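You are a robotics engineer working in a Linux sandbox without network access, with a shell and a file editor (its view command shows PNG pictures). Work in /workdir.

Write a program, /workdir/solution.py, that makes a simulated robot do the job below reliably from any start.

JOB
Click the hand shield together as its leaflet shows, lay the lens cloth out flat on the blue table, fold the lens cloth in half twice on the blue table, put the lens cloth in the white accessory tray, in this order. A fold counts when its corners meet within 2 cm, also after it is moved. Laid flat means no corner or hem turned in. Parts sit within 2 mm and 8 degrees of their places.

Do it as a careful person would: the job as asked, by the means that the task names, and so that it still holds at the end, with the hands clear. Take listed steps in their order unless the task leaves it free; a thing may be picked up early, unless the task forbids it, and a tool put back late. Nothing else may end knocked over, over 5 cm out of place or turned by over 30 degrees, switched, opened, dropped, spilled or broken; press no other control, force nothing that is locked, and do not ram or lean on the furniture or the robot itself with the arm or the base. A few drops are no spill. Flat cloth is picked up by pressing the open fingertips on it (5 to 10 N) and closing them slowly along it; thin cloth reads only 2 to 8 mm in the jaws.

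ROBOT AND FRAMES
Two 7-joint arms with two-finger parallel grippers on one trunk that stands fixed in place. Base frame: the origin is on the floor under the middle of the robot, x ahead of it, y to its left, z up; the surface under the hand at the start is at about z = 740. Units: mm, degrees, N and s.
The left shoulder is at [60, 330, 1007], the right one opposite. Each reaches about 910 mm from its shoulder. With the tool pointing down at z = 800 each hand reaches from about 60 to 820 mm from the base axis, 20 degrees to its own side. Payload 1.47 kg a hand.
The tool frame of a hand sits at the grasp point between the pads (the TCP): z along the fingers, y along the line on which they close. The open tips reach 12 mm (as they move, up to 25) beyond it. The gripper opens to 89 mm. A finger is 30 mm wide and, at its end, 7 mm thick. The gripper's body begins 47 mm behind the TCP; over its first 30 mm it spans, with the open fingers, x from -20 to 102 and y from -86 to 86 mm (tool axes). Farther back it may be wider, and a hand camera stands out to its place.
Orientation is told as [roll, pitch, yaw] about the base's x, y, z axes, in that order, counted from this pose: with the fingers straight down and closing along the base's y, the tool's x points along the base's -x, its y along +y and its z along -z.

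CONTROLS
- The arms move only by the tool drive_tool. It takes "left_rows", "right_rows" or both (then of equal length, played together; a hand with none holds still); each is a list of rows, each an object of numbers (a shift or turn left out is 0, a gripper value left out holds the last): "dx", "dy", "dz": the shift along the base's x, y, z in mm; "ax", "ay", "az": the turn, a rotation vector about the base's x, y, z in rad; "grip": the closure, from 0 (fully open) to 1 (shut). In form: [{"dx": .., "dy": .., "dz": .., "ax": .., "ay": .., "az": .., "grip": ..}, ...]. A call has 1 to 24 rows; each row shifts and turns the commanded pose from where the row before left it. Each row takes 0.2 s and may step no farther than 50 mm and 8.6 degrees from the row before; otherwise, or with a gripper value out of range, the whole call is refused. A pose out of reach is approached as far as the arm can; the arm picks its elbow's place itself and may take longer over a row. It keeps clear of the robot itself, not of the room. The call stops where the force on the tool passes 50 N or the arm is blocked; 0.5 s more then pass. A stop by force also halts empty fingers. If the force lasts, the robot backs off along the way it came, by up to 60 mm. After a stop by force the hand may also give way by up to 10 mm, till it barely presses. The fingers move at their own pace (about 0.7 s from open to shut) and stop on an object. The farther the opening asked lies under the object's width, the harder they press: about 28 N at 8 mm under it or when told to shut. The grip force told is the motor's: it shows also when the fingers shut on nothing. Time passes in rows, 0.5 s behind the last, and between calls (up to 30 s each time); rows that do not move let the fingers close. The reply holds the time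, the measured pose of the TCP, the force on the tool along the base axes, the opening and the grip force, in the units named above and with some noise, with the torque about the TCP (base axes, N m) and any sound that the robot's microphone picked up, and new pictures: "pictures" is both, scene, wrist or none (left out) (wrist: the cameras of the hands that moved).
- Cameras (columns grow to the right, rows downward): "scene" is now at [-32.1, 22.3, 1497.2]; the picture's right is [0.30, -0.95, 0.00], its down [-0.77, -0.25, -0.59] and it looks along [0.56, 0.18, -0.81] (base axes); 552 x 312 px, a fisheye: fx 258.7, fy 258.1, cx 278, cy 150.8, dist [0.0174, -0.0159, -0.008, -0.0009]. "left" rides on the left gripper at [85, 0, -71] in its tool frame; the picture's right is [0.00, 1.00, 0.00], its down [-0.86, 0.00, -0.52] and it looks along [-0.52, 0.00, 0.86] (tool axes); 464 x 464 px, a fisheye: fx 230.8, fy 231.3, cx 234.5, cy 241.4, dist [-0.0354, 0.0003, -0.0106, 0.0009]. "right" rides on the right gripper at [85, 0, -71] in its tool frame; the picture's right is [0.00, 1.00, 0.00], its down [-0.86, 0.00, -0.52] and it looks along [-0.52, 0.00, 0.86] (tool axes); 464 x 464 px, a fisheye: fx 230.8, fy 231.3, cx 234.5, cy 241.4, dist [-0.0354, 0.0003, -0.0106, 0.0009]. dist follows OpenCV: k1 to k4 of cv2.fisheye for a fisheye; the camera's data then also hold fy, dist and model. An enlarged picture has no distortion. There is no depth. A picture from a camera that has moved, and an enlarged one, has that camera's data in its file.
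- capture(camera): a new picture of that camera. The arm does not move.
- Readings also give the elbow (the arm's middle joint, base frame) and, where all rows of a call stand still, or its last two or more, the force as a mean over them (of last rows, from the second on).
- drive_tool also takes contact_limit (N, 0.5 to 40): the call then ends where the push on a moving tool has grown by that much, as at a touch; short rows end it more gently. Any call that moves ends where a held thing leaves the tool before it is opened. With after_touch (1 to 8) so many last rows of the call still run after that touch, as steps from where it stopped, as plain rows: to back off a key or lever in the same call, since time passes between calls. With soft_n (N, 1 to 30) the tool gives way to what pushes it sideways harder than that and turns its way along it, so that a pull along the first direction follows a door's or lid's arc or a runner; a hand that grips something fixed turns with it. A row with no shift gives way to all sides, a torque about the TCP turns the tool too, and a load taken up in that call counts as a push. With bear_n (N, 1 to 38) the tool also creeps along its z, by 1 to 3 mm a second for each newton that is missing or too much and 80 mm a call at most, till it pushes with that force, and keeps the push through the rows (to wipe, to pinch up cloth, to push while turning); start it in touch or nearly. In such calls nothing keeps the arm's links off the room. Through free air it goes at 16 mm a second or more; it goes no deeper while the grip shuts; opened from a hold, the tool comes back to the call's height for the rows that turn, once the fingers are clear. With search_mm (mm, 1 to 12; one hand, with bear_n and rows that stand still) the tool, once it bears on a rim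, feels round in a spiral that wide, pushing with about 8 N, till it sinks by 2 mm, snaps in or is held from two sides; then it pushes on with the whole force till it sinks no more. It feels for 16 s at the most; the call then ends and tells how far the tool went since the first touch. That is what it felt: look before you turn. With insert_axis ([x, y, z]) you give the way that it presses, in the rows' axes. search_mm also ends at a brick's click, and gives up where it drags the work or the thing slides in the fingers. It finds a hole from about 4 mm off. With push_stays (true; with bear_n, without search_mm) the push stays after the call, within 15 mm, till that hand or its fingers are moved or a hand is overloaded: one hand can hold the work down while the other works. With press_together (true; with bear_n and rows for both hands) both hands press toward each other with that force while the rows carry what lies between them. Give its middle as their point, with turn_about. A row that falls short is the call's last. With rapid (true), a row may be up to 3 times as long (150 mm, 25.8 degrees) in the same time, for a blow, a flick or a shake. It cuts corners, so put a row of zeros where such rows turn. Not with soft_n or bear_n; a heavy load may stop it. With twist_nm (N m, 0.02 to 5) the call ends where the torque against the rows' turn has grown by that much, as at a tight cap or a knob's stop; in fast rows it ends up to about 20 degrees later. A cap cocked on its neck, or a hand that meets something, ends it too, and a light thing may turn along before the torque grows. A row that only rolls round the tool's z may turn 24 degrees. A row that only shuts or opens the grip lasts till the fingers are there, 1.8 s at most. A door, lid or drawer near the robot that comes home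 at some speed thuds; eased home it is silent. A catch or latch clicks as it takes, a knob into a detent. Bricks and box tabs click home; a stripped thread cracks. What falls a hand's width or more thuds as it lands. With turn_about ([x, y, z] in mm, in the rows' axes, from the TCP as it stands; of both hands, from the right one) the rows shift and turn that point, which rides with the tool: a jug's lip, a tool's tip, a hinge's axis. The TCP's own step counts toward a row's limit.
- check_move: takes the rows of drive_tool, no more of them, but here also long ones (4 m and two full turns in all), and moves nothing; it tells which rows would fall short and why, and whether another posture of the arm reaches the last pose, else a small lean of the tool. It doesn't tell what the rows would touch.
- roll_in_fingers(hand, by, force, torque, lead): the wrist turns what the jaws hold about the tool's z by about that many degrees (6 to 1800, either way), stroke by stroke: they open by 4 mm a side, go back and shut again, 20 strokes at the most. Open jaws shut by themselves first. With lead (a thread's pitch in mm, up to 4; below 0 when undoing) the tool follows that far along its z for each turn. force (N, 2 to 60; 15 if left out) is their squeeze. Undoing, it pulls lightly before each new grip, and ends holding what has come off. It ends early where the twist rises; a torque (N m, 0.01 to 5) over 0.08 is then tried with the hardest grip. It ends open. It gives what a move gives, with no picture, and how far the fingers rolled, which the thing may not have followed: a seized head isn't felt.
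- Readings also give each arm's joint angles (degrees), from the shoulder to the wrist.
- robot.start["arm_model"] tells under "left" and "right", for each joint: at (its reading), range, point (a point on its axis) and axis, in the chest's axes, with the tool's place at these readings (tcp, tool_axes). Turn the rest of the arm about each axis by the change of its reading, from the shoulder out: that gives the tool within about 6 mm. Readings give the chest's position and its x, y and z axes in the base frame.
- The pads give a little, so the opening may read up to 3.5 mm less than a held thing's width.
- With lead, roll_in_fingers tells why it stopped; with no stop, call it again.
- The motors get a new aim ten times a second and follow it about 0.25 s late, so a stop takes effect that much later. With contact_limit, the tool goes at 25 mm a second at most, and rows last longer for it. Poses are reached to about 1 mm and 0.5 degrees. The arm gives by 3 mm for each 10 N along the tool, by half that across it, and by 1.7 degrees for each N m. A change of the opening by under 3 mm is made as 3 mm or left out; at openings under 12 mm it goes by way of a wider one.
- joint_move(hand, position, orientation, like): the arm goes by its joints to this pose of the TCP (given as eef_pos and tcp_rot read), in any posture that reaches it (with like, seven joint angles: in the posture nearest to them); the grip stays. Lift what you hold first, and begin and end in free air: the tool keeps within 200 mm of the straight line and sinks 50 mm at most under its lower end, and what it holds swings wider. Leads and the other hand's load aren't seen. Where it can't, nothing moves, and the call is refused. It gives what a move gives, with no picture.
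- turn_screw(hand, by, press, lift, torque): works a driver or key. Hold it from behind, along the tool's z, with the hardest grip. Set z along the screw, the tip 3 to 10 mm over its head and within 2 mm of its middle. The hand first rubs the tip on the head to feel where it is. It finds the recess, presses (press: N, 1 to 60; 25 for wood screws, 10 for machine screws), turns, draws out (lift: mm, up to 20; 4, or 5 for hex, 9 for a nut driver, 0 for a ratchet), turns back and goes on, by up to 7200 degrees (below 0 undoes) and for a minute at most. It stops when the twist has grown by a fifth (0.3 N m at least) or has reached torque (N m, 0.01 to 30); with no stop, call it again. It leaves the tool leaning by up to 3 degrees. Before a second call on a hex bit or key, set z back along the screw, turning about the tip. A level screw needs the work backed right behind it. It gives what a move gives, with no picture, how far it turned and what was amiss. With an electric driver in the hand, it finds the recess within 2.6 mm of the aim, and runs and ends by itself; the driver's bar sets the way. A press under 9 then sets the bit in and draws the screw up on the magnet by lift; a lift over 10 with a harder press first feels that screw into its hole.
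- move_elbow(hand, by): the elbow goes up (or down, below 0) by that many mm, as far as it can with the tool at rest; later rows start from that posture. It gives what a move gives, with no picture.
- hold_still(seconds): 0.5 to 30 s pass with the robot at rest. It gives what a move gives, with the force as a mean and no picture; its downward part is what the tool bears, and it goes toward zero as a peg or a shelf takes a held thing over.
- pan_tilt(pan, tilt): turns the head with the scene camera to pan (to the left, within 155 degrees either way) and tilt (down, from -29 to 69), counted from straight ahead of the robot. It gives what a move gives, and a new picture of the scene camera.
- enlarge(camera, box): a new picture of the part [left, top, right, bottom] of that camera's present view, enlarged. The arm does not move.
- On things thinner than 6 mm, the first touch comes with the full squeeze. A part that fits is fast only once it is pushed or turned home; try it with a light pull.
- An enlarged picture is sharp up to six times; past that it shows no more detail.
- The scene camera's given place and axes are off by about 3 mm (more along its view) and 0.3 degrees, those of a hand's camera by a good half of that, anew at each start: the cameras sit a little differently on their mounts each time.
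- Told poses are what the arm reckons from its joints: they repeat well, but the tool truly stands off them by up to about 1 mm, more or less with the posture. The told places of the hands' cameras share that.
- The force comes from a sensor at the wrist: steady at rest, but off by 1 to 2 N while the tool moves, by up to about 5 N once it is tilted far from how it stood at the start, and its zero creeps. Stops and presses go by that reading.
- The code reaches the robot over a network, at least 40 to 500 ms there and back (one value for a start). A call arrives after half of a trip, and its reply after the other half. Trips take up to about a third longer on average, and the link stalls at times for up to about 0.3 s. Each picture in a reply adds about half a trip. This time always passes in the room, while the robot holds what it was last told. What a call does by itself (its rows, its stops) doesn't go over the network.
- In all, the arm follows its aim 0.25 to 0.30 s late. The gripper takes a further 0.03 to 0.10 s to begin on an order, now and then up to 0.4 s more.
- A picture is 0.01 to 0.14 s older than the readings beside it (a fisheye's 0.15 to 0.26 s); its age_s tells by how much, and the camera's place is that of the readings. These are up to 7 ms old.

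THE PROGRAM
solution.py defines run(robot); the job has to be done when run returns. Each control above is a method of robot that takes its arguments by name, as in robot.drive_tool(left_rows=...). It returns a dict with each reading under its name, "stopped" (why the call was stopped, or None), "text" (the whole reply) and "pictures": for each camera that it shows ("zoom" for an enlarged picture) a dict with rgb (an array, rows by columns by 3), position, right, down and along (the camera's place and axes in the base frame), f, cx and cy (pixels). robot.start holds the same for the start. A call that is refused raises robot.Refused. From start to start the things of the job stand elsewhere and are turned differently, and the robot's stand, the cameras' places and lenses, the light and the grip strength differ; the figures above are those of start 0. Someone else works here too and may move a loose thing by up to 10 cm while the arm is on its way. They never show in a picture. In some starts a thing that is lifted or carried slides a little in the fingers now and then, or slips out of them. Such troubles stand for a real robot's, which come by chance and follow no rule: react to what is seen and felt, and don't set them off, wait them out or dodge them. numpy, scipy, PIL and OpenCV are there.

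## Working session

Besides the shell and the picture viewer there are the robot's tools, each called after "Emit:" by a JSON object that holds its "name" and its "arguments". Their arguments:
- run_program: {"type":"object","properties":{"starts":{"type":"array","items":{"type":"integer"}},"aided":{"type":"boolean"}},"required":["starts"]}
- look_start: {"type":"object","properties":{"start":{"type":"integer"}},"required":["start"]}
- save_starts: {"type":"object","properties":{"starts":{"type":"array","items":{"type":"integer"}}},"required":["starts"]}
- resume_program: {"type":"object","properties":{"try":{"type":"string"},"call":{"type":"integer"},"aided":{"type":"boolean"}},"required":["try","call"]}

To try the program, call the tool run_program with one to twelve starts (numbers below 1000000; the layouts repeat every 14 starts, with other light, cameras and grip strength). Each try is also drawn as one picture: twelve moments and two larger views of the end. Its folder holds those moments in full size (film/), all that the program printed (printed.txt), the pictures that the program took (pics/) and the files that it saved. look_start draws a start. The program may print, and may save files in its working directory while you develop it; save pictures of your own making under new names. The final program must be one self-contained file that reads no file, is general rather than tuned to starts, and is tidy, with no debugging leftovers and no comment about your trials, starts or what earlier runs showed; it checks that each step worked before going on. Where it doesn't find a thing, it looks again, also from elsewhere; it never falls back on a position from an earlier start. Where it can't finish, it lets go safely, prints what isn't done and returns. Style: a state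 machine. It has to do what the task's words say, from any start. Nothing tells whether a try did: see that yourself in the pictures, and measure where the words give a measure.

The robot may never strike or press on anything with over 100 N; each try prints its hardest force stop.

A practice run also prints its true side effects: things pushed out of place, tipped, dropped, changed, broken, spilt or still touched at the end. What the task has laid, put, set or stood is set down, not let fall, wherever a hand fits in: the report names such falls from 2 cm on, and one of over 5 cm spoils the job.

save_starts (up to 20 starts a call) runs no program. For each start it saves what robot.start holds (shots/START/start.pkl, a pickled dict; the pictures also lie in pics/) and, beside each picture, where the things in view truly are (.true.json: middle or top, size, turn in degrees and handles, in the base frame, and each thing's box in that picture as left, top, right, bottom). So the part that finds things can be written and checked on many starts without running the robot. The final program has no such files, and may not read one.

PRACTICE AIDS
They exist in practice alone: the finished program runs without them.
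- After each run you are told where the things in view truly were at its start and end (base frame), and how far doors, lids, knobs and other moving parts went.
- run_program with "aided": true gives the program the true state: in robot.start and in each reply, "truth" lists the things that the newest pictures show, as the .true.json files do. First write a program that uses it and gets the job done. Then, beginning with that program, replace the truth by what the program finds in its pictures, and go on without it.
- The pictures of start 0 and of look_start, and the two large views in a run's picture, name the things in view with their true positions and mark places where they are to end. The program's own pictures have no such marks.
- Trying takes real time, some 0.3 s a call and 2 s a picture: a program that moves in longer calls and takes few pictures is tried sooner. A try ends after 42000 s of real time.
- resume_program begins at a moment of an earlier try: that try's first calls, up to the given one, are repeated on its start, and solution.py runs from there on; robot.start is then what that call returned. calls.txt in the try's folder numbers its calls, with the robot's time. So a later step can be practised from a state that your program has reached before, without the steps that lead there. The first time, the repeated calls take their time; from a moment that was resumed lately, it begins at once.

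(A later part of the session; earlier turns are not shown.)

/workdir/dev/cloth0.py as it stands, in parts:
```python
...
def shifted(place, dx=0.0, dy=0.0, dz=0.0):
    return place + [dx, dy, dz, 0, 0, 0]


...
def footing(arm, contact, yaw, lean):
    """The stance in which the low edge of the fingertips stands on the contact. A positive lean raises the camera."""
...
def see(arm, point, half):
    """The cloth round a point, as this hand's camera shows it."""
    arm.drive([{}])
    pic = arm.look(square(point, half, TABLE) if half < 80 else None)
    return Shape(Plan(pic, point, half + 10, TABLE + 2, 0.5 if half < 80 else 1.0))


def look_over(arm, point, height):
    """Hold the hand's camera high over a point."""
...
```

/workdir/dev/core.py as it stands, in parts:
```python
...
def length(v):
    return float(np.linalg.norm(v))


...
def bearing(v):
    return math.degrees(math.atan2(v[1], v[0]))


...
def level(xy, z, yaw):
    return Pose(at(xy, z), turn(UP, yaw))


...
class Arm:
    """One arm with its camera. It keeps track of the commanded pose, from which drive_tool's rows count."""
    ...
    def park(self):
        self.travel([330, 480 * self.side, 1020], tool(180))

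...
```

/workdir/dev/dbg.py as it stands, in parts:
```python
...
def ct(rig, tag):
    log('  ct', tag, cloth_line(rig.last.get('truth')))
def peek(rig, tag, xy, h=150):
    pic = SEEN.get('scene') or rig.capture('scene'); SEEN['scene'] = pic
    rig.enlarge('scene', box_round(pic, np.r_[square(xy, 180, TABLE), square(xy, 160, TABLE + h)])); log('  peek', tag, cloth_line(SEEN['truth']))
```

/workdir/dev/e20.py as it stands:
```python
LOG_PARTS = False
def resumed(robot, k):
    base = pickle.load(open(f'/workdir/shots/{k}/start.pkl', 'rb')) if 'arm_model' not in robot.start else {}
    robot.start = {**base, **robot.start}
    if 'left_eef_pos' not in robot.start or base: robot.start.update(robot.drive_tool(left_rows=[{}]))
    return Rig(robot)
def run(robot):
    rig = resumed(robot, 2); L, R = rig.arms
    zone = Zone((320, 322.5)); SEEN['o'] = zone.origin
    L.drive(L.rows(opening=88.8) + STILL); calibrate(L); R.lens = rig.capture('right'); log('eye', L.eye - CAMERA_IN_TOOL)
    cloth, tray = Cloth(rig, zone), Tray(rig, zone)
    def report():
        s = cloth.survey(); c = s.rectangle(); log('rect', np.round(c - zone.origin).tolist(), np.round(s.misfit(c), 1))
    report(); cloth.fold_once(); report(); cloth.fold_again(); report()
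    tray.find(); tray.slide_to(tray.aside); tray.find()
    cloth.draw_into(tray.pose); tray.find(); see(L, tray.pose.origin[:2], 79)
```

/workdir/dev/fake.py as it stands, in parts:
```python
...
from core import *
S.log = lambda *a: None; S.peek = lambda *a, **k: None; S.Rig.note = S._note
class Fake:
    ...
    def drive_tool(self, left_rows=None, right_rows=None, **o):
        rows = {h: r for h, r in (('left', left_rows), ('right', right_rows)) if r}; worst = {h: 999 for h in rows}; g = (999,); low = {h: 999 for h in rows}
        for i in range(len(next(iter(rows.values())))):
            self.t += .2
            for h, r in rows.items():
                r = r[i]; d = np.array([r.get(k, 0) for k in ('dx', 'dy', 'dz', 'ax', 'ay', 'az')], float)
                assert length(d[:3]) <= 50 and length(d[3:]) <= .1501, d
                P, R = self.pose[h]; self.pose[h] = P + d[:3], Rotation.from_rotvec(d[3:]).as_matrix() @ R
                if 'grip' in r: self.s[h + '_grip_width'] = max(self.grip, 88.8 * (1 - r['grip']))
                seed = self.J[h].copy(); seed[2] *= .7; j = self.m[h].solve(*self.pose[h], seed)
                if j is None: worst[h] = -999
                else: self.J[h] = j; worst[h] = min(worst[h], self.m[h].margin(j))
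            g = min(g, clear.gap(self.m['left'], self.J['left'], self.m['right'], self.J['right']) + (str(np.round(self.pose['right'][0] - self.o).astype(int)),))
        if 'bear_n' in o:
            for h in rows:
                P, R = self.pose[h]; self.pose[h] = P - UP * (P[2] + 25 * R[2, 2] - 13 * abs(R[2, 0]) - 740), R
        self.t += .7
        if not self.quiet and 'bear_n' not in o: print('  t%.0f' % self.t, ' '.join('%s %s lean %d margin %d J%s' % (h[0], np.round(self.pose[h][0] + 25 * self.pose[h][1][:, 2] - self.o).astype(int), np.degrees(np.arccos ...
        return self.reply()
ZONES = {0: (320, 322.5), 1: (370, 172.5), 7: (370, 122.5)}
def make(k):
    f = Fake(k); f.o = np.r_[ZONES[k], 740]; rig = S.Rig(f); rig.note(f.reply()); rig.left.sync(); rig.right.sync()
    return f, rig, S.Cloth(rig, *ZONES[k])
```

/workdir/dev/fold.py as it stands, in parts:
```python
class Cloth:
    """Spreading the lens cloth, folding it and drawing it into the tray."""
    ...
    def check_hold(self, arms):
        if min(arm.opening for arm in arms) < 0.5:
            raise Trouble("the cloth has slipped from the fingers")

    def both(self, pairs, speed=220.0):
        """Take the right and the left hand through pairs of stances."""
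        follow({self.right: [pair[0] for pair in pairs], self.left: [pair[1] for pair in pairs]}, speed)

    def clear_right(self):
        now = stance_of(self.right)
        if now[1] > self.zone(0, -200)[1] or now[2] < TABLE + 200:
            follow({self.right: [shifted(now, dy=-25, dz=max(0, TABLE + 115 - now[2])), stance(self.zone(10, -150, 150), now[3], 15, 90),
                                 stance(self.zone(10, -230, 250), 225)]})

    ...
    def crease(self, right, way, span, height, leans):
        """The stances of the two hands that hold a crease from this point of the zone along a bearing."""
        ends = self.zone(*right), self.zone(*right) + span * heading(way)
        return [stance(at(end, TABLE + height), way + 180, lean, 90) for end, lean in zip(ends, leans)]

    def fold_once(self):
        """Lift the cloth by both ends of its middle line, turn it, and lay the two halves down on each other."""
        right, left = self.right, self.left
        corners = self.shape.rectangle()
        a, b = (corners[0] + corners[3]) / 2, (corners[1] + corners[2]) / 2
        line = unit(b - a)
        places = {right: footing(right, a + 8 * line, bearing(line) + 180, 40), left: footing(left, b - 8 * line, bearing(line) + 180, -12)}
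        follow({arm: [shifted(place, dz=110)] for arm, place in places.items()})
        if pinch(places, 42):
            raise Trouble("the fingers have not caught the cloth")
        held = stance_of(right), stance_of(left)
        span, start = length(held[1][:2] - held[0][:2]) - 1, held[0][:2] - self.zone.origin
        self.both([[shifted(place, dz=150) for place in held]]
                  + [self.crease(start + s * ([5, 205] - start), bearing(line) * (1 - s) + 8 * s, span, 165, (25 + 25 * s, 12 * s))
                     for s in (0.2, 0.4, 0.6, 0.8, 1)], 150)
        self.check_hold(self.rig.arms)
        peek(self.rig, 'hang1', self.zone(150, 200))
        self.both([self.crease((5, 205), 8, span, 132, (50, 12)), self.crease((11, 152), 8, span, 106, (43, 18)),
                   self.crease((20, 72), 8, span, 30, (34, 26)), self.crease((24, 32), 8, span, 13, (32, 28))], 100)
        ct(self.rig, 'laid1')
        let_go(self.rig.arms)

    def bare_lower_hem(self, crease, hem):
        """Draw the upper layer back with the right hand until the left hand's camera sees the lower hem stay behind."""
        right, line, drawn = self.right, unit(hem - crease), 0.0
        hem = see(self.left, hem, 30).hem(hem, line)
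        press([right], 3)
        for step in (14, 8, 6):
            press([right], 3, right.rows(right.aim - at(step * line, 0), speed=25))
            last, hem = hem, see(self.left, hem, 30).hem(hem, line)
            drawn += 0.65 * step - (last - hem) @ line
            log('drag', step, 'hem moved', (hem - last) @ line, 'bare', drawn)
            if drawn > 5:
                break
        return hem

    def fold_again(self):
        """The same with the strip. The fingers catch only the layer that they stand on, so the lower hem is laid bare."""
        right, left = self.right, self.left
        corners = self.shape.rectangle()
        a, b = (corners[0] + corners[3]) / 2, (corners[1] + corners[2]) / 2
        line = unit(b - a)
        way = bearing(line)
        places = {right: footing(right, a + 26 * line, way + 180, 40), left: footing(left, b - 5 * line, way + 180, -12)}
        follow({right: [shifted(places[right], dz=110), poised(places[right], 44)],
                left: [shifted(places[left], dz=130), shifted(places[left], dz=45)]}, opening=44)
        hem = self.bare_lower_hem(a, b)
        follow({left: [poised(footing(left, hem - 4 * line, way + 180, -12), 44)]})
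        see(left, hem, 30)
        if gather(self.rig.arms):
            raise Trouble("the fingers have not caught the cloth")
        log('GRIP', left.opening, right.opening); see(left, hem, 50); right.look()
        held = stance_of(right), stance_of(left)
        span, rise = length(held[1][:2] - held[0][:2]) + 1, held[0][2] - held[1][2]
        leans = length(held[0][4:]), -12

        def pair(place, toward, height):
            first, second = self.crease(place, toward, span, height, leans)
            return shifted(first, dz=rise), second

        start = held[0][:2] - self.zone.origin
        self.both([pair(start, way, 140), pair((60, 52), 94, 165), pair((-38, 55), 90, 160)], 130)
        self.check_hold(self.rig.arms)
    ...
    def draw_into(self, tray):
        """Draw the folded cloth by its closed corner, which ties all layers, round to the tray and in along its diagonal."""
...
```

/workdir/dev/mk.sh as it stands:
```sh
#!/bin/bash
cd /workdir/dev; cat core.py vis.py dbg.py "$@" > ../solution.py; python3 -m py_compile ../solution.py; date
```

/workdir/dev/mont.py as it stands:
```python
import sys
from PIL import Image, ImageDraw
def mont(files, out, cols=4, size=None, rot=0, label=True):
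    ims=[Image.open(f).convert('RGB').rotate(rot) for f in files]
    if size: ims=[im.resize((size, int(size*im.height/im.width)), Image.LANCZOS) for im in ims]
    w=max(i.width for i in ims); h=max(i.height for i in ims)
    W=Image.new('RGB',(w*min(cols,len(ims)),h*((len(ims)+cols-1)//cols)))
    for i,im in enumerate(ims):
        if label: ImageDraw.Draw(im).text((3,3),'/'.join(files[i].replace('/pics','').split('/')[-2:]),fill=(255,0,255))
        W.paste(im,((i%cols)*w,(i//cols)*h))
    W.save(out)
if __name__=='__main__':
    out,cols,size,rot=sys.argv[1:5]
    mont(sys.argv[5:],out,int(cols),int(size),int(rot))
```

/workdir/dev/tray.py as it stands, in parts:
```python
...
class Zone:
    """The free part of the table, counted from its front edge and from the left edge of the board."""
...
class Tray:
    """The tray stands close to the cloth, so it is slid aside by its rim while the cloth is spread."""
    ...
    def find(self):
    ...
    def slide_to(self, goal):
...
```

```bash
cd /workdir/dev; python3 - <<'E'
s=open('fake.py').read()
s=s.replace("S.peek = lambda *a, **k: None;","S.peek = lambda *a, **k: None; S.ct = S.peek; S.Arm.look = S.peek;")
s=s.replace("return f, rig, S.Cloth(rig, *ZONES[k])","return f, rig, S.Cloth(rig, S.Zone(ZONES[k]))")
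s=s.replace("if 'grip' in r: self.s[h + '_grip_width'] = max(self.grip, 88.8 * (1 - r['grip']))","if 'grip' in r: self.s[h + '_grip_width'] = max(self.grip, 88.8 * (1 - r['grip']))")
open('fake.py','w').write(s)
E
cat > t20.py <<'E'
from fake import *
class Sh:
    def __init__(s, c): s.c = np.array(c, float)
    def rectangle(s): return s.c
    def hem(s, p, w): return p - 2 * w
S.see = lambda *a: Sh([])
for k in map(int, sys.argv[1:]):
    f, rig, C = make(k); z = C.zone; print('==== layout', k)
    rig.right.park(); C.clear_right(); S.look_over(rig.left, z(170, 195), 350)
    C.shape = Sh([z(15, 40), z(15, 333), z(308, 333), z(308, 40)]); C.fold_once(); C.clear_right(); S.look_over(rig.left, z(170, 195), 350)
    print('-- fold 2'); C.shape = Sh([z(16, 12), z(-4, 160), z(286, 200), z(306, 52)]); C.fold_again(); C.clear_right(); S.look_over(rig.left, z(170, 195), 350)
    print('-- tray'); T = S.Tray(rig, z); T.pose = level(z(265, 400), 740, -20); T.slide_to(T.aside)
    print('-- carry'); C.shape = Sh([z(48, 42), z(48, 190), z(196, 190), z(196, 42)]); C.draw_into(T.aside); T.slide_to(level(z(265, 460), 740, 20))
E
python3 t20.py 0 | cut -c1-230; python3 t20.py 7 | cut -c1-230
```

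```text
==== layout 0
  t1 r [ 141 -367  240] lean 0 margin 30 J[   7    0   69 -144] gap (305, 5, 5, '[ 141 -367  265]')
  joint_move right [ 330. -480. 1020.]
  t5 r [  10 -802  255] lean 0 margin 42 J[  0   0  75 -29] gap (377, 1, 1, '[  10 -802  280]')
  t11 l [104 195 246] lean 5 margin 23 J[ -8   0  63 -27] gap (382, 1, 1, '[  10 -802  280]')
  t16 l [161 311 113] lean 11 margin 52 J[-3 11 63 44] r [162  59 119] lean 40 margin 37 J[  9  28  33 -57] gap (211, 4, 5, '[162  42 138]')
  t17 l [161 311   6] lean 11 margin 73 J[-1 13 49 41] r [162  59  12] lean 40 margin 33 J[ 10  34  26 -65] gap (209, 3, 5, '[162  43  31]')
  t19 l [161 311   3] lean 11 margin 73 J[ 0 12 49 41] r [162  59   9] lean 40 margin 32 J[  6  39  27 -67] gap (210, 3, 5, '[162  43  27]')
  t20 l [161 311  15] lean 11 margin 73 J[ 0 12 50 41] r [162  59  21] lean 40 margin 32 J[  5  40  28 -67] gap (210, 3, 5, '[162  43  33]')
  t25 l [253 240 165] lean 11 margin 70 J[  4 -15  56  -3] r [  5 205 165] lean 68 margin 24 J[ 24  65   0 -13] gap (58, 0, 3, '[  3 182 174]')
  t29 l [272  67  13] lean 27 margin 67 J[  0 -39  47  41] r [24 32 13] lean 31 margin 19 J[-3 45 20 19] gap (62, 0, 3, '[  5 174 139]')
  t31 l [272  53  79] lean 27 margin 70 J[  1 -35  55  36] r [24 16 78] lean 31 margin 63 J[-5 41 24 23] gap (78, 2, 4, '[ 24   3 100]')
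  t34 r [  10 -230  250] lean 0 margin 66 J[-5  0 71 12] gap (58, 3, 5, '[ 20 -56 146]')
  t36 l [104 195 246] lean 5 margin 49 J[ -9   0  63 -27] gap (97, 3, 5, '[  10 -230  275]')
-- fold 2
  t40 l [144 161  48] lean 11 margin 48 J[ 1 16 42 59] r [156  68  13] lean 49 margin 31 J[ 15  47  28 -87] gap (69, 4, 5, '[159  49  66]')
  t44 l [144 158   6] lean 11 margin 47 J[ 1 18 36 56] gap (82, 4, 5, '[160  35  26]')
  t46 l [144 158   3] lean 11 margin 47 J[ 0 19 35 56] r [158  54  10] lean 49 margin 35 J[  5  62  31 -95] gap (83, 4, 5, '[160  35  26]')
  t47 l [144 158  15] lean 11 margin 47 J[ 0 18 37 57] r [158  54  22] lean 49 margin 35 J[  3  63  32 -94] gap (82, 4, 5, '[160  35  32]')
  t50 l [-38 161 160] lean 11 margin 29 J[-6  6 67 46] r [-38  55 167] lean 49 margin 38 J[  3  71  11 -83] gap (82, 4, 5, '[133  35 170]')
  t54 l [178 161  13] lean 11 margin 24 J[ 2 15 41 53] r [178  55  20] lean 49 margin 33 J[ -4  71  30 -90] gap (83, 4, 5, '[-38  36 128]')
  t56 l [178 167  82] lean 11 margin 56 J[ 0 13 51 55] r [178  32  80] lean 49 margin 33 J[ -2  69  31 -90] gap (84, 4, 5, '[178  36  36]')
  t60 r [  10 -230  250] lean 0 margin 53 J[-8  0 71 11] gap (141, 4, 5, '[178 -12 131]')
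  t63 l [104 195 246] lean 5 margin 51 J[ -2   2  63 -29] gap (193, 1, 4, '[  10 -230  275]')
-- tray
  t65 l [228 299 103] lean 0 margin 55 J[ -1   0  54 -51] gap (199, 1, 4, '[  10 -230  275]')
  t67 l [228 299  13] lean 0 margin 76 J[  0   0  42 -51] gap (201, 0, 5, '[  10 -230  275]')
  t69 l [130 405  13] lean 0 margin 73 J[ -4   3  41 -47] gap (202, 0, 5, '[  10 -230  275]')
  t70 l [130 405  98] lean 0 margin 73 J[ -3   1  52 -46] gap (213, 0, 5, '[  10 -230  275]')
-- carry
  t73 l [167  71  91] lean 5 margin 50 J[  7  -7  49 -46] gap (120, 3, 5, '[  10 -230  275]')
  t74 l [167  71   4] lean 5 margin 47 J[  3 -10  35 -43] gap (122, 3, 5, '[  10 -230  275]')
  t77 l [167  71   1] lean 5 margin 47 J[  2  -9  34 -43] gap (135, 3, 5, '[  10 -230  275]')
  t78 l [167  71  13] lean 5 margin 47 J[  1  -8  36 -44] gap (130, 3, 5, '[  10 -230  275]')
  t81 l [297 164  24] lean 5 margin 51 J[-5  4 55  1] gap (135, 3, 5, '[  10 -230  275]')
  t83 l [294 292  24] lean 5 margin 57 J[-6  9 59 32] gap (151, 1, 5, '[  10 -230  275]')
  t87 l [ 89 553  18] lean 5 margin 53 J[-6 12 58 64] gap (190, 1, 5, '[  10 -230  275]')
  t90 l [ 89 553  81] lean 5 margin 51 J[-3  8 65 66] gap (224, 0, 5, '[  10 -230  275]')
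  t94 l [130 405 103] lean 0 margin 53 J[  6  -3  53 -43] gap (218, 0, 5, '[  10 -230  275]')
  t96 l [130 405  13] lean 0 margin 73 J[  3  -2  41 -43] gap (218, 0, 5, '[  10 -230  275]')
  t98 l [302 359  13] lean 0 margin 51 J[  0   0  55 -12] gap (202, 0, 5, '[  10 -230  275]')
  t99 l [302 359  98] lean 0 margin 47 J[  0   0  65 -12] gap (202, 0, 5, '[  10 -230  275]')
==== layout 7
  t6 r [ -40 -603  255] lean 0 margin 40 J[ -5  -2  75 -26] gap (165, 5, 5, '[  60 -296  321]')
  t11 l [104 195 246] lean 5 margin 28 J[ 2  0 62  1] gap (433, 1, 1, '[ -40 -602  280]')
  t15 l [161 311 113] lean 11 margin 51 J[-3 14 55 63] r [162  59 119] lean 39 margin 39 J[ 11  47  32 -87] gap (209, 4, 5, '[161  43 138]')
  t16 l [161 311   6] lean 11 margin 59 J[ 0 18 40 58] r [162  59  12] lean 39 margin 71 J[  12   57   25 -101] gap (208, 4, 5, '[161  43  31]')
  t19 l [161 311   3] lean 11 margin 59 J[ 0 18 39 58] r [162  59   8] lean 39 margin 71 J[   6   62   27 -103] gap (208, 4, 5, '[161  43  28]')
  t20 l [161 311  15] lean 11 margin 59 J[ 0 17 41 59] r [162  59  20] lean 39 margin 71 J[   4   63   29 -102] gap (208, 4, 5, '[161  43  34]')
  t25 l [253 240 165] lean 11 margin 59 J[  5 -15  63  17] r [  5 205 165] lean 49 margin 67 J[  4  73  19 -10] gap (119, 3, 5, '[ 26 167 182]')
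  t28 l [272  67  13] lean 27 margin 58 J[  0 -28  66  46] r [24 32 13] lean 31 margin 63 J[ -1  72  19 -20] gap (92, 3, 4, '[24 19 34]')
  t30 l [272  53  79] lean 27 margin 54 J[  0 -26  74  43] r [24 16 78] lean 31 margin 57 J[-4 60 23 -9] gap (90, 3, 4, '[ 24   3 100]')
  t33 r [  10 -230  250] lean 0 margin 42 J[-5 -1 70 -8] gap (64, 3, 5, '[ 20 -56 146]')
  t35 l [104 195 246] lean 5 margin 52 J[-3 -1 62  2] gap (111, 3, 5, '[  10 -230  275]')
-- fold 2
  t39 l [144 161  48] lean 11 margin 48 J[ 1 19 36 82] r [156  69  12] lean 39 margin 55 J[   8   55   33 -103] gap (50, 4, 5, '[158  52 138]')
  t43 l [144 158   6] lean 11 margin 47 J[ 2 22 29 80] gap (61, 4, 5, '[160  39  28]')
  t45 l [144 158   3] lean 11 margin 48 J[ 1 23 29 79] r [158  55   8] lean 39 margin 67 J[   2   61   36 -107] gap (61, 4, 5, '[160  39  28]')
  t46 l [144 158  15] lean 11 margin 47 J[ 0 22 31 80] r [158  55  20] lean 39 margin 67 J[   1   61   37 -106] gap (61, 4, 5, '[160  39  34]')
  t49 l [-38 160 160] lean 11 margin 23 J[ 0 13 60 83] r [-38  55 166] lean 39 margin 52 J[  4  62  21 -85] gap (61, 4, 5, '[ 36  37 189]')
  t54 l [178 160  13] lean 11 margin 17 J[ 0 20 36 74] r [178  55  19] lean 39 margin 52 J[  -3   67   34 -104] gap (62, 4, 5, '[  6  39 115]')
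  t55 l [178 166  82] lean 11 margin 57 J[-1 17 46 77] r [178  36  82] lean 39 margin 68 J[ -4  61  37 -99] gap (62, 4, 5, '[178  39  38]')
  t59 r [  10 -230  250] lean 0 margin 42 J[  1   0  70 -10] gap (116, 4, 5, '[178  -5 134]')
  t62 l [104 195 246] lean 5 margin 52 J[-1  0 62  2] gap (253, 5, 5, '[  10 -230  275]')
-- tray
  t64 l [228 299 103] lean 0 margin 54 J[ -3   1  52 -30] gap (277, 5, 5, '[  10 -230  275]')
  t66 l [228 299  13] lean 0 margin 70 J[ -1   1  40 -30] gap (333, 1, 5, '[  10 -230  275]')
  t68 l [130 405  13] lean 0 margin 55 J[ -5   3  34 -26] gap (340, 1, 5, '[  10 -230  275]')
  t69 l [130 405  98] lean 0 margin 55 J[ -4   1  47 -24] gap (373, 1, 3, '[  10 -230  275]')
-- carry
  t72 l [167  71  91] lean 5 margin 54 J[  7  -6  55 -23] gap (149, 3, 5, '[  10 -230  275]')
  t73 l [167  71   4] lean 5 margin 64 J[  4  -6  42 -22] gap (150, 3, 5, '[  10 -230  275]')
  t76 l [167  71   1] lean 5 margin 64 J[  2  -5  42 -23] gap (159, 3, 5, '[  10 -230  275]')
  t77 l [167  71  13] lean 5 margin 64 J[  1  -5  43 -24] gap (155, 3, 5, '[  10 -230  275]')
  t80 l [297 164  24] lean 5 margin 61 J[-5  7 58 18] gap (158, 3, 5, '[  10 -230  275]')
  t83 l [294 292  24] lean 5 margin 61 J[-6 11 55 49] gap (265, 1, 5, '[  10 -230  275]')
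  t86 l [ 89 553  18] lean 5 margin 66 J[-8 14 40 76] gap (317, 1, 5, '[  10 -230  275]')
  t89 l [ 89 553  81] lean 5 margin 67 J[-4 10 48 79] gap (401, 0, 5, '[  10 -230  275]')
  t93 l [130 405 103] lean 0 margin 58 J[  5  -1  47 -23] gap (381, 1, 3, '[  10 -230  275]')
  t95 l [130 405  13] lean 0 margin 55 J[  2  -1  34 -23] gap (383, 1, 3, '[  10 -230  275]')
  t97 l [302 359  13] lean 0 margin 59 J[ 0  0 50  5] gap (338, 1, 5, '[  10 -230  275]')
  t98 l [302 359  98] lean 0 margin 60 J[ 0  0 60  5] gap (338, 1, 5, '[  10 -230  275]')
```

```bash
cd /workdir/dev; python3 - <<'E'
s=open('fold.py').read()
a=s.index("        self.both([[shifted(place, dz=150)"); b=s.index("        ct(self.rig, 'laid1')")
s=s[:a]+'''        v = min(215, 520 - self.zone.origin[1])
        self.both([[shifted(place, dz=150) for place in held]]
                  + [self.crease(start + s * ([10, v] - start), bearing(line) * (1 - s) + 12 * s, span, 165, (25 + 25 * s, 12 * s))
                     for s in (0.2, 0.4, 0.6, 0.8, 1)], 150)
        self.check_hold(self.rig.arms)
        peek(self.rig, 'hang1', self.zone(150, 200))
        self.both([self.crease((10, v), 12, span, 130, (50, 12)), self.crease((14, v - 55), 10, span, 106, (43, 18)),
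                   self.crease((21, 66), 8, span, 30, (34, 26)), self.crease((24, 30), 7, span, 13, (32, 28))], 100)
'''+s[b:]
s=s.replace("for step in (14, 8, 6):","for step in (20, 8):")
s=s.replace("footing(right, a + 26 * line, way + 180, 40)","footing(right, a + max(28, self.zone(0, 60)[1] - a[1]) * line, way + 180, 40)")
s=s.replace("if drawn > 5:","if drawn > 3:")
open('fold.py','w').write(s)
E
./mk.sh cloth0.py tray.py fold.py e20.py;  python3 t20.py 0 | cut -c1-230 | sed -n 9,24p
```

```text
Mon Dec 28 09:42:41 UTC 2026
  t20 l [161 311  15] lean 11 margin 73 J[ 0 12 50 41] r [162  59  21] lean 40 margin 32 J[  5  40  28 -67] gap (210, 3, 5, '[162  43  33]')
  t25 l [255 250 165] lean 11 margin 71 J[  4 -15  56   0] r [ 10 198 165] lean 61 margin 28 J[ 8 56  9  5] gap (63, 0, 3, '[  9 176 177]')
  t29 l [273  61  13] lean 27 margin 67 J[  0 -39  48  40] r [24 30 13] lean 32 margin 25 J[-3 45 19 20] gap (64, 0, 3, '[  9 175 159]')
  t31 l [273  46  79] lean 27 margin 70 J[  2 -35  56  36] r [24 14 78] lean 32 margin 63 J[-5 41 23 24] gap (77, 2, 4, '[ 24   1 100]')
  t34 r [  10 -230  250] lean 0 margin 66 J[-4  0 71 12] gap (59, 3, 5, '[ 17 -90 155]')
  t36 l [104 195 246] lean 5 margin 49 J[ -9   0  63 -27] gap (93, 3, 5, '[  10 -230  275]')
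-- fold 2
  t40 l [144 161  48] lean 11 margin 48 J[ 1 16 42 59] r [156  70  13] lean 50 margin 31 J[ 16  47  26 -88] gap (67, 4, 5, '[158  51 101]')
  t44 l [144 158   6] lean 11 margin 47 J[ 1 18 36 56] gap (88, 4, 5, '[160  31  26]')
  t47 l [144 158   3] lean 11 margin 47 J[ 0 19 35 56] r [159  50  10] lean 50 margin 37 J[  4  66  30 -98] gap (88, 4, 5, '[160  31  26]')
  t48 l [144 158  15] lean 11 margin 47 J[ 0 18 37 57] r [159  50  22] lean 50 margin 37 J[  3  67  31 -98] gap (88, 4, 5, '[160  31  32]')
  t51 l [-38 165 160] lean 11 margin 30 J[-6  6 67 45] r [-38  55 167] lean 50 margin 40 J[  4  75  11 -86] gap (85, 0, 5, '[-38  36 183]')
  t55 l [178 165  13] lean 11 margin 24 J[ 2 15 41 53] r [178  55  20] lean 50 margin 34 J[ -4  73  30 -92] gap (89, 4, 5, '[  6  36 113]')
  t57 l [178 171  82] lean 11 margin 56 J[ 0 13 51 55] r [178  32  79] lean 50 margin 34 J[ -2  71  31 -92] gap (89, 4, 5, '[178  36  36]')
  t60 r [  10 -230  250] lean 0 margin 54 J[-8  0 71 11] gap (147, 4, 5, '[178 -12 131]')
  t64 l [104 195 246] lean 5 margin 51 J[ -2   2  63 -29] gap (194, 1, 4, '[  10 -230  275]')
```

Emit:
{"name": "resume_program", "arguments": {"try": "013_start2", "call": 110, "aided": true}}

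```text
start 2: the program ran to its end; ended at 291 s after 70 calls; force stops 0; side effects: hs tray was pushed out of place; picture: runs/033_start2/film.png
truly, at the start (base frame, mm): clear cover glass middle [640.0, 12.0, 759.0], turned -90.0 degrees; dark green filter glass middle [560.0, 12.0, 759.0], turned -90.0 degrees; clear cover glass middle [480.0, 12.0, 759.0], turned -90.0 degrees; yellow glass retainer middle [383.0, -55.0, 756.0], turned 46.0 degrees; black shield grip middle [384.0, 205.0, 771.0], turned 0.0 degrees; lens cloth middle [461.0, 463.0, 760.0], its own corners [[434.0, 566.0, 741.0], [471.0, 438.0, 741.0], [422.0, 347.0, 741.0], [493.0, 382.0, 770.0]], 21% lying open; blue table top [670.0, 490.0, 740.0], turned -90.0 degrees; white accessory tray top [500.0, 763.0, 744.0], turned -86.0 degrees; short kitting board middle [520.0, 130.0, 749.0], turned -90.0 degrees; hand shield middle [554.0, 208.0, 766.0], turned -90.0 degrees
truly, at the end (base frame, mm): clear cover glass middle [640.0, 12.0, 759.0], turned -90.0 degrees; dark green filter glass middle [560.0, 12.0, 759.0], turned -90.0 degrees; clear cover glass middle [480.0, 12.0, 759.0], turned -90.0 degrees; yellow glass retainer middle [383.0, -55.0, 756.0], turned 46.0 degrees; black shield grip middle [384.0, 205.0, 771.0], turned 0.0 degrees; lens cloth middle [454.0, 835.0, 749.0], its own corners [[537.0, 776.0, 749.0], [524.0, 766.0, 745.0], [522.0, 775.0, 749.0], [538.0, 780.0, 750.0]], 25% lying open; blue table top [670.0, 490.0, 740.0], turned -90.0 degrees; white accessory tray top [450.0, 835.0, 744.0], turned -90.0 degrees; white accessory tray middle [450.0, 835.0, 755.0], turned -90.0 degrees; short kitting board middle [520.0, 130.0, 749.0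], turned -90.0 degrees; hand shield middle [554.0, 208.0, 766.0], turned -90.0 degrees; folded orange t-shirt middle [560.0, 1116.0, 769.0], turned -89.0 degrees; folded orange t-shirt middle [566.0, 1108.0, 749.0], turned -91.0 degrees
```

```bash
cd /workdir; grep -v '^t[0-9]' runs/033_start2/log.txt | cut -c1-220; ls runs/033_start2/pics/*.png | xargs -n1 basename | tr '\n' ' '; python3 dev/mont.py pics/m.png 6 330 0 $(ls runs/033_start2/pics/*.png | sed -n '6,40p')
```

```text
eye [ 0.35222552  1.17456406 -3.17416455]
  pic 001_survey cloth [[291,334,6],[0,312,1],[21,18,1],[313,38,1]] top 7 open 1.00 pairs 291 292 | 294 296 all 415
rect [[18.0, 15.0], [-5.0, 309.0], [291.0, 332.0], [314.0, 38.0]] [4.7 1.6 3.1]
  peek hang1 cloth [[292,238,36],[283,244,37],[3,168,35],[10,166,26]] top 180 open 0.12 pairs 10 11 | 290 291 all 297
  ct laid1 cloth [[287,188,1],[274,194,3],[-12,134,1],[20,102,1]] top 27 open 0.47 pairs 14 45 | 292 280 all 303
  pic 002_survey cloth [[286,188,1],[273,192,4],[-11,136,0],[21,102,1]] top 17 open 0.49 pairs 13 46 | 289 278 all 301
rect [[2.0, 2.0], [-20.0, 149.0], [280.0, 195.0], [303.0, 47.0]] [11.  10.1  6.9]
  pic 003_bare_lower_hem cloth [[286,188,1],[273,192,4],[-11,136,0],[21,102,1]] top 17 open 0.49 pairs 13 46 | 289 278 all 301
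  pic 004_bare_lower_hem cloth [[282,186,1],[269,188,5],[-10,126,2],[23,98,1]] top 17 open 0.51 pairs 13 43 | 285 273 all 298
drag 20 hem moved -6.948636647366843 bare 6.051363352633157
  pic 005_fold_again cloth [[282,186,1],[268,188,5],[-10,126,2],[23,98,1]] top 17 open 0.51 pairs 14 43 | 284 273 all 298
GRIP 3.1 2.0
  pic 006_fold_again cloth [[263,184,1],[248,186,3],[7,134,6],[39,102,1]] top 29 open 0.44 pairs 15 45 | 246 238 all 260
  pic 007_fold_again cloth [[263,184,1],[248,186,3],[7,134,6],[39,102,1]] top 29 open 0.44 pairs 15 45 | 246 238 all 260
  peek hang2 cloth [[-16,170,24],[-15,172,40],[-34,160,32],[-18,160,25]] top 178 open 0.08 pairs 16 17 | 23 10 all 23
  peek laid2 cloth [[48,162,1],[64,170,1],[52,156,5],[46,158,1]] top 31 open 0.23 pairs 17 7 | 18 4 all 21
  pic 008_survey cloth [[49,162,2],[65,168,1],[52,156,5],[47,158,1]] top 25 open 0.24 pairs 17 6 | 18 4 all 20
rect [[48.0, 13.0], [47.0, 167.0], [198.0, 168.0], [198.0, 13.0]] [12.   2.7  5.1]
  pic 009_find cloth [[49,162,2],[65,168,1],[52,156,5],[47,158,1]] top 25 open 0.24 pairs 17 6 | 18 4 all 20
    fit white tray [499.3 824.3 740. ] yaw 0.1 moved [ 0.31 -3.23  0.  ] [0.  0.  0.1] share 0.99
  pic 010_find cloth [[49,162,2],[65,168,1],[52,156,5],[47,158,1]] top 25 open 0.24 pairs 17 6 | 18 4 all 20
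    fit white tray [449.5 834.4 740. ] yaw 0.2 moved [-0.52 -2.12  0.  ] [0.  0.  0.2] share 0.88
GRIP 2.8
  pic 011_draw_into cloth [[58,156,1],[75,162,1],[67,150,4],[57,152,1]] top 34 open 0.22 pairs 18 10 | 14 4 all 20
  peek drag cloth [[177,62,1],[172,78,1],[183,70,5],[181,60,2]] top 50 open 0.22 pairs 16 10 | 14 4 all 20
  peek drag cloth [[279,138,1],[263,146,1],[276,148,5],[282,138,2]] top 50 open 0.22 pairs 17 12 | 13 3 all 20
  peek drag cloth [[214,456,7],[200,446,5],[199,456,9],[214,460,8]] top 43 open 0.22 pairs 17 15 | 10 4 all 20
  pic 012_find cloth [[217,454,9],[204,444,5],[202,452,9],[218,458,10]] top 32 open 0.25 pairs 16 17 | 9 4 all 20
    fit white tray [450.  834.7 740. ] yaw 0.2 moved [-0.03 -1.82  0.  ] [0.  0.  0.2] share 1.00
  pic 013_run cloth [[217,454,9],[204,444,5],[202,452,9],[218,458,10]] top 32 open 0.25 pairs 16 17 | 9 4 all 20
135_left.png 138_left.png 139_zoom.png 140_zoom.png 141_right.png 143_left.png 151_scene.png 152_zoom.png 158_left.png 161_zoom.png 165_zoom.png 168_zoom.png 174_zoom.png 175_right.png 178_zoom.png 180_zoom.png 185_left.png 187_left.png 193_left.png 200_left.png 202_zoom.png 204_zoom.png 207_zoom.png 211_left.png 213_zoom.png 
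```

View /workdir/pics/m.png

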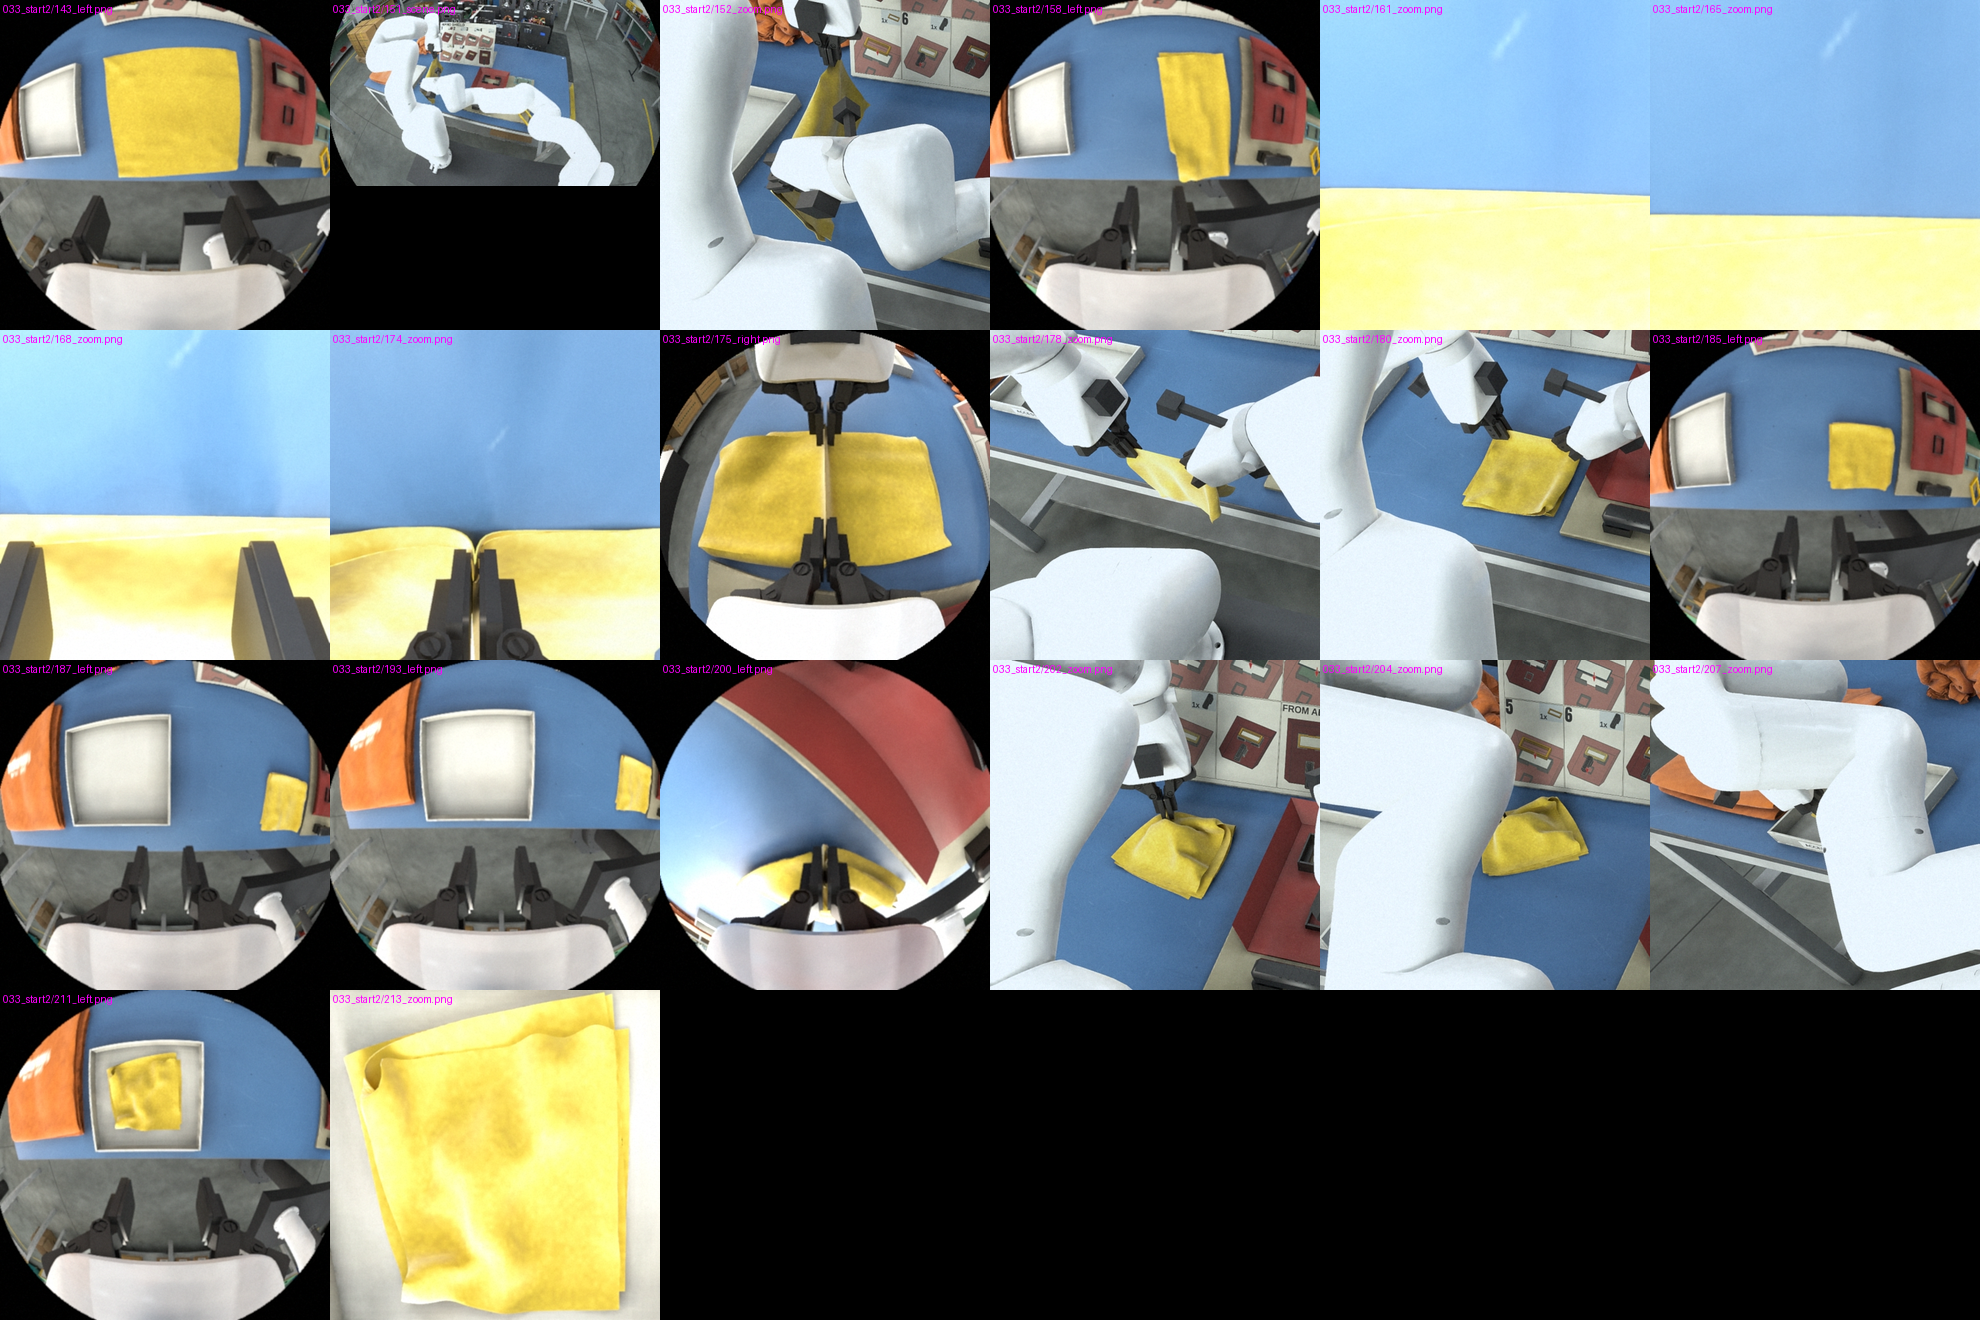

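```bash
cd /workdir/dev; python3 - <<'E'
s=open('fold.py').read()
s=s.replace("bearing(line) * (1 - s) + 12 * s, span, 165, (25 + 25 * s, 12 * s))","bearing(line) * (1 - s) + 10 * s, span, 170, (25 + 33 * s, 58 * s ** 3))")
a=s.index("        self.both([self.crease((10, v), 12, span, 130"); b=s.index("        ct(self.rig, 'laid1')")
s=s[:a]+'''        self.both([self.crease((10 + 14 * s, v + s * (30 - v)), 10 - 3 * s, span, height, 2 * [58 - 34 * s])
                   for s, height in ((0, 144), (0.3, 124), (0.58, 84), (0.84, 32), (1, 13))], 100)
'''+s[b:]
s=s.replace("footing(right, a + max(28, self.zone(0, 60)[1] - a[1]) * line, way + 180, 40), left: footing(left, b - 5 * line, way + 180, -12)}","footing(right, a + max(28, self.zone(0, 60)[1] - a[1]) * line, way + 180, 47), left: footing(left, b, way + 180, 3)}")
s=s.replace("footing(left, hem - 4 * line, way + 180, -12)","footing(left, hem - 6 * line, way + 180, 3)")
s=s.replace("leans = length(held[0][4:]), -12","leans = length(held[0][4:]), 3")
s=s.replace("if drawn > 3:","if drawn > 7:")
open('fold.py','w').write(s)
s=open('e20.py').read()
s=s[:s.index("    tray.find()")]+"    see(L, cloth.shape.rectangle()[1], 40)\n"
open('e21.py','w').write(s)
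E
./mk.sh cloth0.py tray.py fold.py e21.py;  python3 t20.py 0 | cut -c1-230 | sed -n 9,24p; python3 t20.py 7 | cut -c1-230 | sed -n 8,22p
```

```text
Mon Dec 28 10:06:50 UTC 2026
  t20 l [161 311  15] lean 11 margin 73 J[ 0 12 50 41] r [162  59  21] lean 40 margin 32 J[  5  40  28 -67] gap (210, 3, 5, '[162  43  33]')
  t26 l [257 241 170] lean 57 margin 69 J[  0 -66  66  46] r [ 10 198 170] lean 62 margin 27 J[ 9 61 11  2] gap (60, 0, 3, '[  9 175 181]')
  t30 l [273  61  13] lean 23 margin 68 J[  5 -37  47  38] r [24 30 13] lean 23 margin 26 J[-11  35  30  34] gap (62, 0, 3, '[  9 175 168]')
  t31 l [273  48  80] lean 23 margin 70 J[  4 -32  54  32] r [24 18 80] lean 23 margin 56 J[-9 28 34 38] gap (53, 2, 4, '[ 24   8 103]')
  t34 r [  10 -230  250] lean 0 margin 66 J[-3  0 71 12] gap (51, 2, 4, '[ 24 -17 138]')
  t36 l [104 195 246] lean 5 margin 50 J[ -7   0  63 -27] gap (103, 3, 5, '[  10 -230  275]')
-- fold 2
  t40 l [139 194  46] lean 2 margin 45 J[ 1 -5 35 78] r [156  70  13] lean 50 margin 31 J[ 16  47  26 -88] gap (69, 4, 5, '[158  51 101]')
  t44 l [140 184   3] lean 2 margin 44 J[ 1 -6 28 80] gap (82, 4, 5, '[160  31  26]')
  t47 l [140 184   1] lean 2 margin 44 J[ 0 -6 27 80] r [159  50  10] lean 50 margin 37 J[  4  66  30 -98] gap (82, 4, 5, '[160  31  26]')
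  t48 l [140 184  13] lean 2 margin 44 J[ 0 -6 29 80] r [159  50  22] lean 50 margin 37 J[  3  67  31 -98] gap (82, 4, 5, '[160  31  32]')
  t51 l [-38 191 160] lean 2 margin 24 J[-6 -7 58 57] r [-38  55 169] lean 50 margin 40 J[  3  74  11 -86] gap (82, 4, 5, '[134  31 172]')
  t55 l [178 191  13] lean 2 margin 18 J[ 2 -6 32 73] r [178  55  22] lean 50 margin 34 J[ -4  73  30 -92] gap (83, 4, 5, '[ 36  36 102]')
  t57 l [178 189  83] lean 2 margin 52 J[ 1 -4 42 71] r [178  32  81] lean 50 margin 34 J[ -2  71  31 -92] gap (83, 4, 5, '[178  36  38]')
  t60 r [  10 -230  250] lean 0 margin 54 J[-8  0 71 11] gap (116, 3, 5, '[178 -12 131]')
  t64 l [104 195 246] lean 5 margin 49 J[ -4   1  63 -29] gap (193, 1, 4, '[  10 -230  275]')
  t25 l [257 259 170] lean 57 margin 59 J[  0 -54  84  47] r [ 10 215 170] lean 57 margin 67 J[  6  93  21 -32] gap (65, 2, 3, '[ 10 194 183]')
  t29 l [273  61  13] lean 23 margin 59 J[  5 -29  64  45] r [24 30 13] lean 23 margin 64 J[-8 52 22  0] gap (66, 2, 3, '[ 10 194 170]')
  t31 l [273  48  80] lean 23 margin 56 J[  3 -25  72  41] r [24 18 80] lean 23 margin 60 J[-9 41 27 10] gap (73, 2, 4, '[ 24   8 103]')
  t34 r [  10 -230  250] lean 0 margin 42 J[-6 -1 70 -8] gap (67, 3, 5, '[ 20 -52 147]')
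  t36 l [104 195 246] lean 5 margin 52 J[-2 -1 62  2] gap (119, 3, 5, '[  10 -230  275]')
-- fold 2
  t40 l [139 194  46] lean 2 margin 49 J[  1  -5  37 104] r [156  70  13] lean 46 margin 55 J[   7   68   36 -115] gap (67, 4, 5, '[158  51 102]')
  t44 l [140 184   3] lean 2 margin 48 J[  1  -6  31 106] gap (75, 4, 5, '[161  32  27]')
  t46 l [140 184   1] lean 2 margin 48 J[  0  -6  30 106] r [159  50  10] lean 46 margin 55 J[   1   73   40 -119] gap (75, 4, 5, '[161  32  27]')
  t47 l [140 184  13] lean 2 margin 48 J[  0  -5  32 106] r [159  50  22] lean 46 margin 56 J[   0   72   41 -118] gap (75, 4, 5, '[161  32  33]')
  t50 l [-38 191 160] lean 2 margin 23 J[ 0 -3 61 97] r [-38  55 169] lean 46 margin 51 J[   5   82   22 -104] gap (75, 4, 5, '[ 85  33 185]')
  t55 l [178 191  13] lean 2 margin 17 J[ 0 -5 35 97] r [178  55  22] lean 46 margin 52 J[  -3   80   37 -116] gap (76, 4, 5, '[  6  37 116]')
  t56 l [178 189  83] lean 2 margin 56 J[ 0 -4 45 96] r [178  33  82] lean 46 margin 58 J[  -3   74   39 -111] gap (76, 4, 5, '[178  37  39]')
  t60 r [  10 -230  250] lean 0 margin 42 J[  1   0  70 -10] gap (120, 4, 5, '[178 -10 132]')
  t63 l [104 195 246] lean 5 margin 51 J[-2 -1 62  2] gap (249, 3, 5, '[  10 -230  275]')
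```

```bash
cd /workdir/dev; sed -i 's/length(held\[1\]\[:2\] - held\[0\]\[:2\]) + 1, held/length(held[1][:2] - held[0][:2]), held/' fold.py; ./mk.sh cloth0.py tray.py fold.py e21.py
```

```text
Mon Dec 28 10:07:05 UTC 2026
```

Emit:
{"name": "resume_program", "arguments": {"try": "013_start2", "call": 110, "aided": true}}

```text
start 2: the program crashed; ended at 198 s after 12 calls; force stops 0; side effects: hs tray was pushed out of place; hs cloth is still touched; picture: runs/034_start2/film.png
truly, at the start (base frame, mm): clear cover glass middle [640.0, 12.0, 759.0], turned -90.0 degrees; dark green filter glass middle [560.0, 12.0, 759.0], turned -90.0 degrees; clear cover glass middle [480.0, 12.0, 759.0], turned -90.0 degrees; yellow glass retainer middle [383.0, -55.0, 756.0], turned 46.0 degrees; black shield grip middle [384.0, 205.0, 771.0], turned 0.0 degrees; lens cloth middle [461.0, 463.0, 760.0], its own corners [[434.0, 566.0, 741.0], [471.0, 438.0, 741.0], [422.0, 347.0, 741.0], [493.0, 382.0, 770.0]], 21% lying open; blue table top [670.0, 490.0, 740.0], turned -90.0 degrees; white accessory tray top [500.0, 763.0, 744.0], turned -86.0 degrees; short kitting board middle [520.0, 130.0, 749.0], turned -90.0 degrees; hand shield middle [554.0, 208.0, 766.0], turned -90.0 degrees
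truly, at the end (base frame, mm): clear cover glass middle [640.0, 12.0, 759.0], turned -90.0 degrees; dark green filter glass middle [560.0, 12.0, 759.0], turned -90.0 degrees; clear cover glass middle [480.0, 12.0, 759.0], turned -90.0 degrees; yellow glass retainer middle [383.0, -55.0, 756.0], turned 46.0 degrees; black shield grip middle [384.0, 205.0, 771.0], turned 0.0 degrees; lens cloth middle [476.0, 498.0, 743.0], its own corners [[592.0, 660.0, 744.0], [337.0, 636.0, 741.0], [357.0, 342.0, 741.0], [621.0, 364.0, 741.0]], 90% lying open; blue table top [670.0, 490.0, 740.0], turned -90.0 degrees; white accessory tray top [500.0, 825.0, 744.0], turned -90.0 degrees; hand shield middle [554.0, 208.0, 766.0], turned -90.0 degrees; white accessory tray middle [500.0, 825.0, 755.0], turned -90.0 degrees; short kitting board middle [520.0, 130.0, 749.0], turned -90.0 degrees; shield leaflet middle [815.0, 456.0, 873.0], turned -87.0 degrees
Traceback (most recent call last):
  File "solution.py", line 1151, in run
    report(); cloth.fold_once(); report(); cloth.fold_again(); report()
              ~~~~~~~~~~~~~~~^^
  File "solution.py", line 1052, in fold_once
    raise Trouble("the fingers have not caught the cloth")
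<run_path>.Trouble: the fingers have not caught the cloth
```

```bash
cd /workdir; grep -v '^t[0-9]' runs/034_start2/log.txt | cut -c1-220; python3 dev/mont.py pics/m.png 4 460 0 $(ls runs/034_start2/pics/*.png | sed -n '8,40p')
```

```text
eye [ 0.35667094  1.17336104 -3.15709933]
  pic 001_survey cloth [[291,334,6],[0,312,1],[21,18,1],[313,38,1]] top 7 open 1.00 pairs 291 292 | 294 296 all 415
rect [[18.0, 15.0], [-5.0, 309.0], [291.0, 332.0], [314.0, 38.0]] [5.6 1.5 2.9]Traceback (most recent call last):
  File "/workdir/dev/mont.py", line 14, in <module>
    mont(sys.argv[5:],out,int(cols),int(size),int(rot))
    ~~~~^^^^^^^^^^^^^^^^^^^^^^^^^^^^^^^^^^^^^^^^^^^^^^^
  File "/workdir/dev/mont.py", line 6, in mont
    w=max(i.width for i in ims); h=max(i.height for i in ims)
ValueError: max() iterable argument is empty
```

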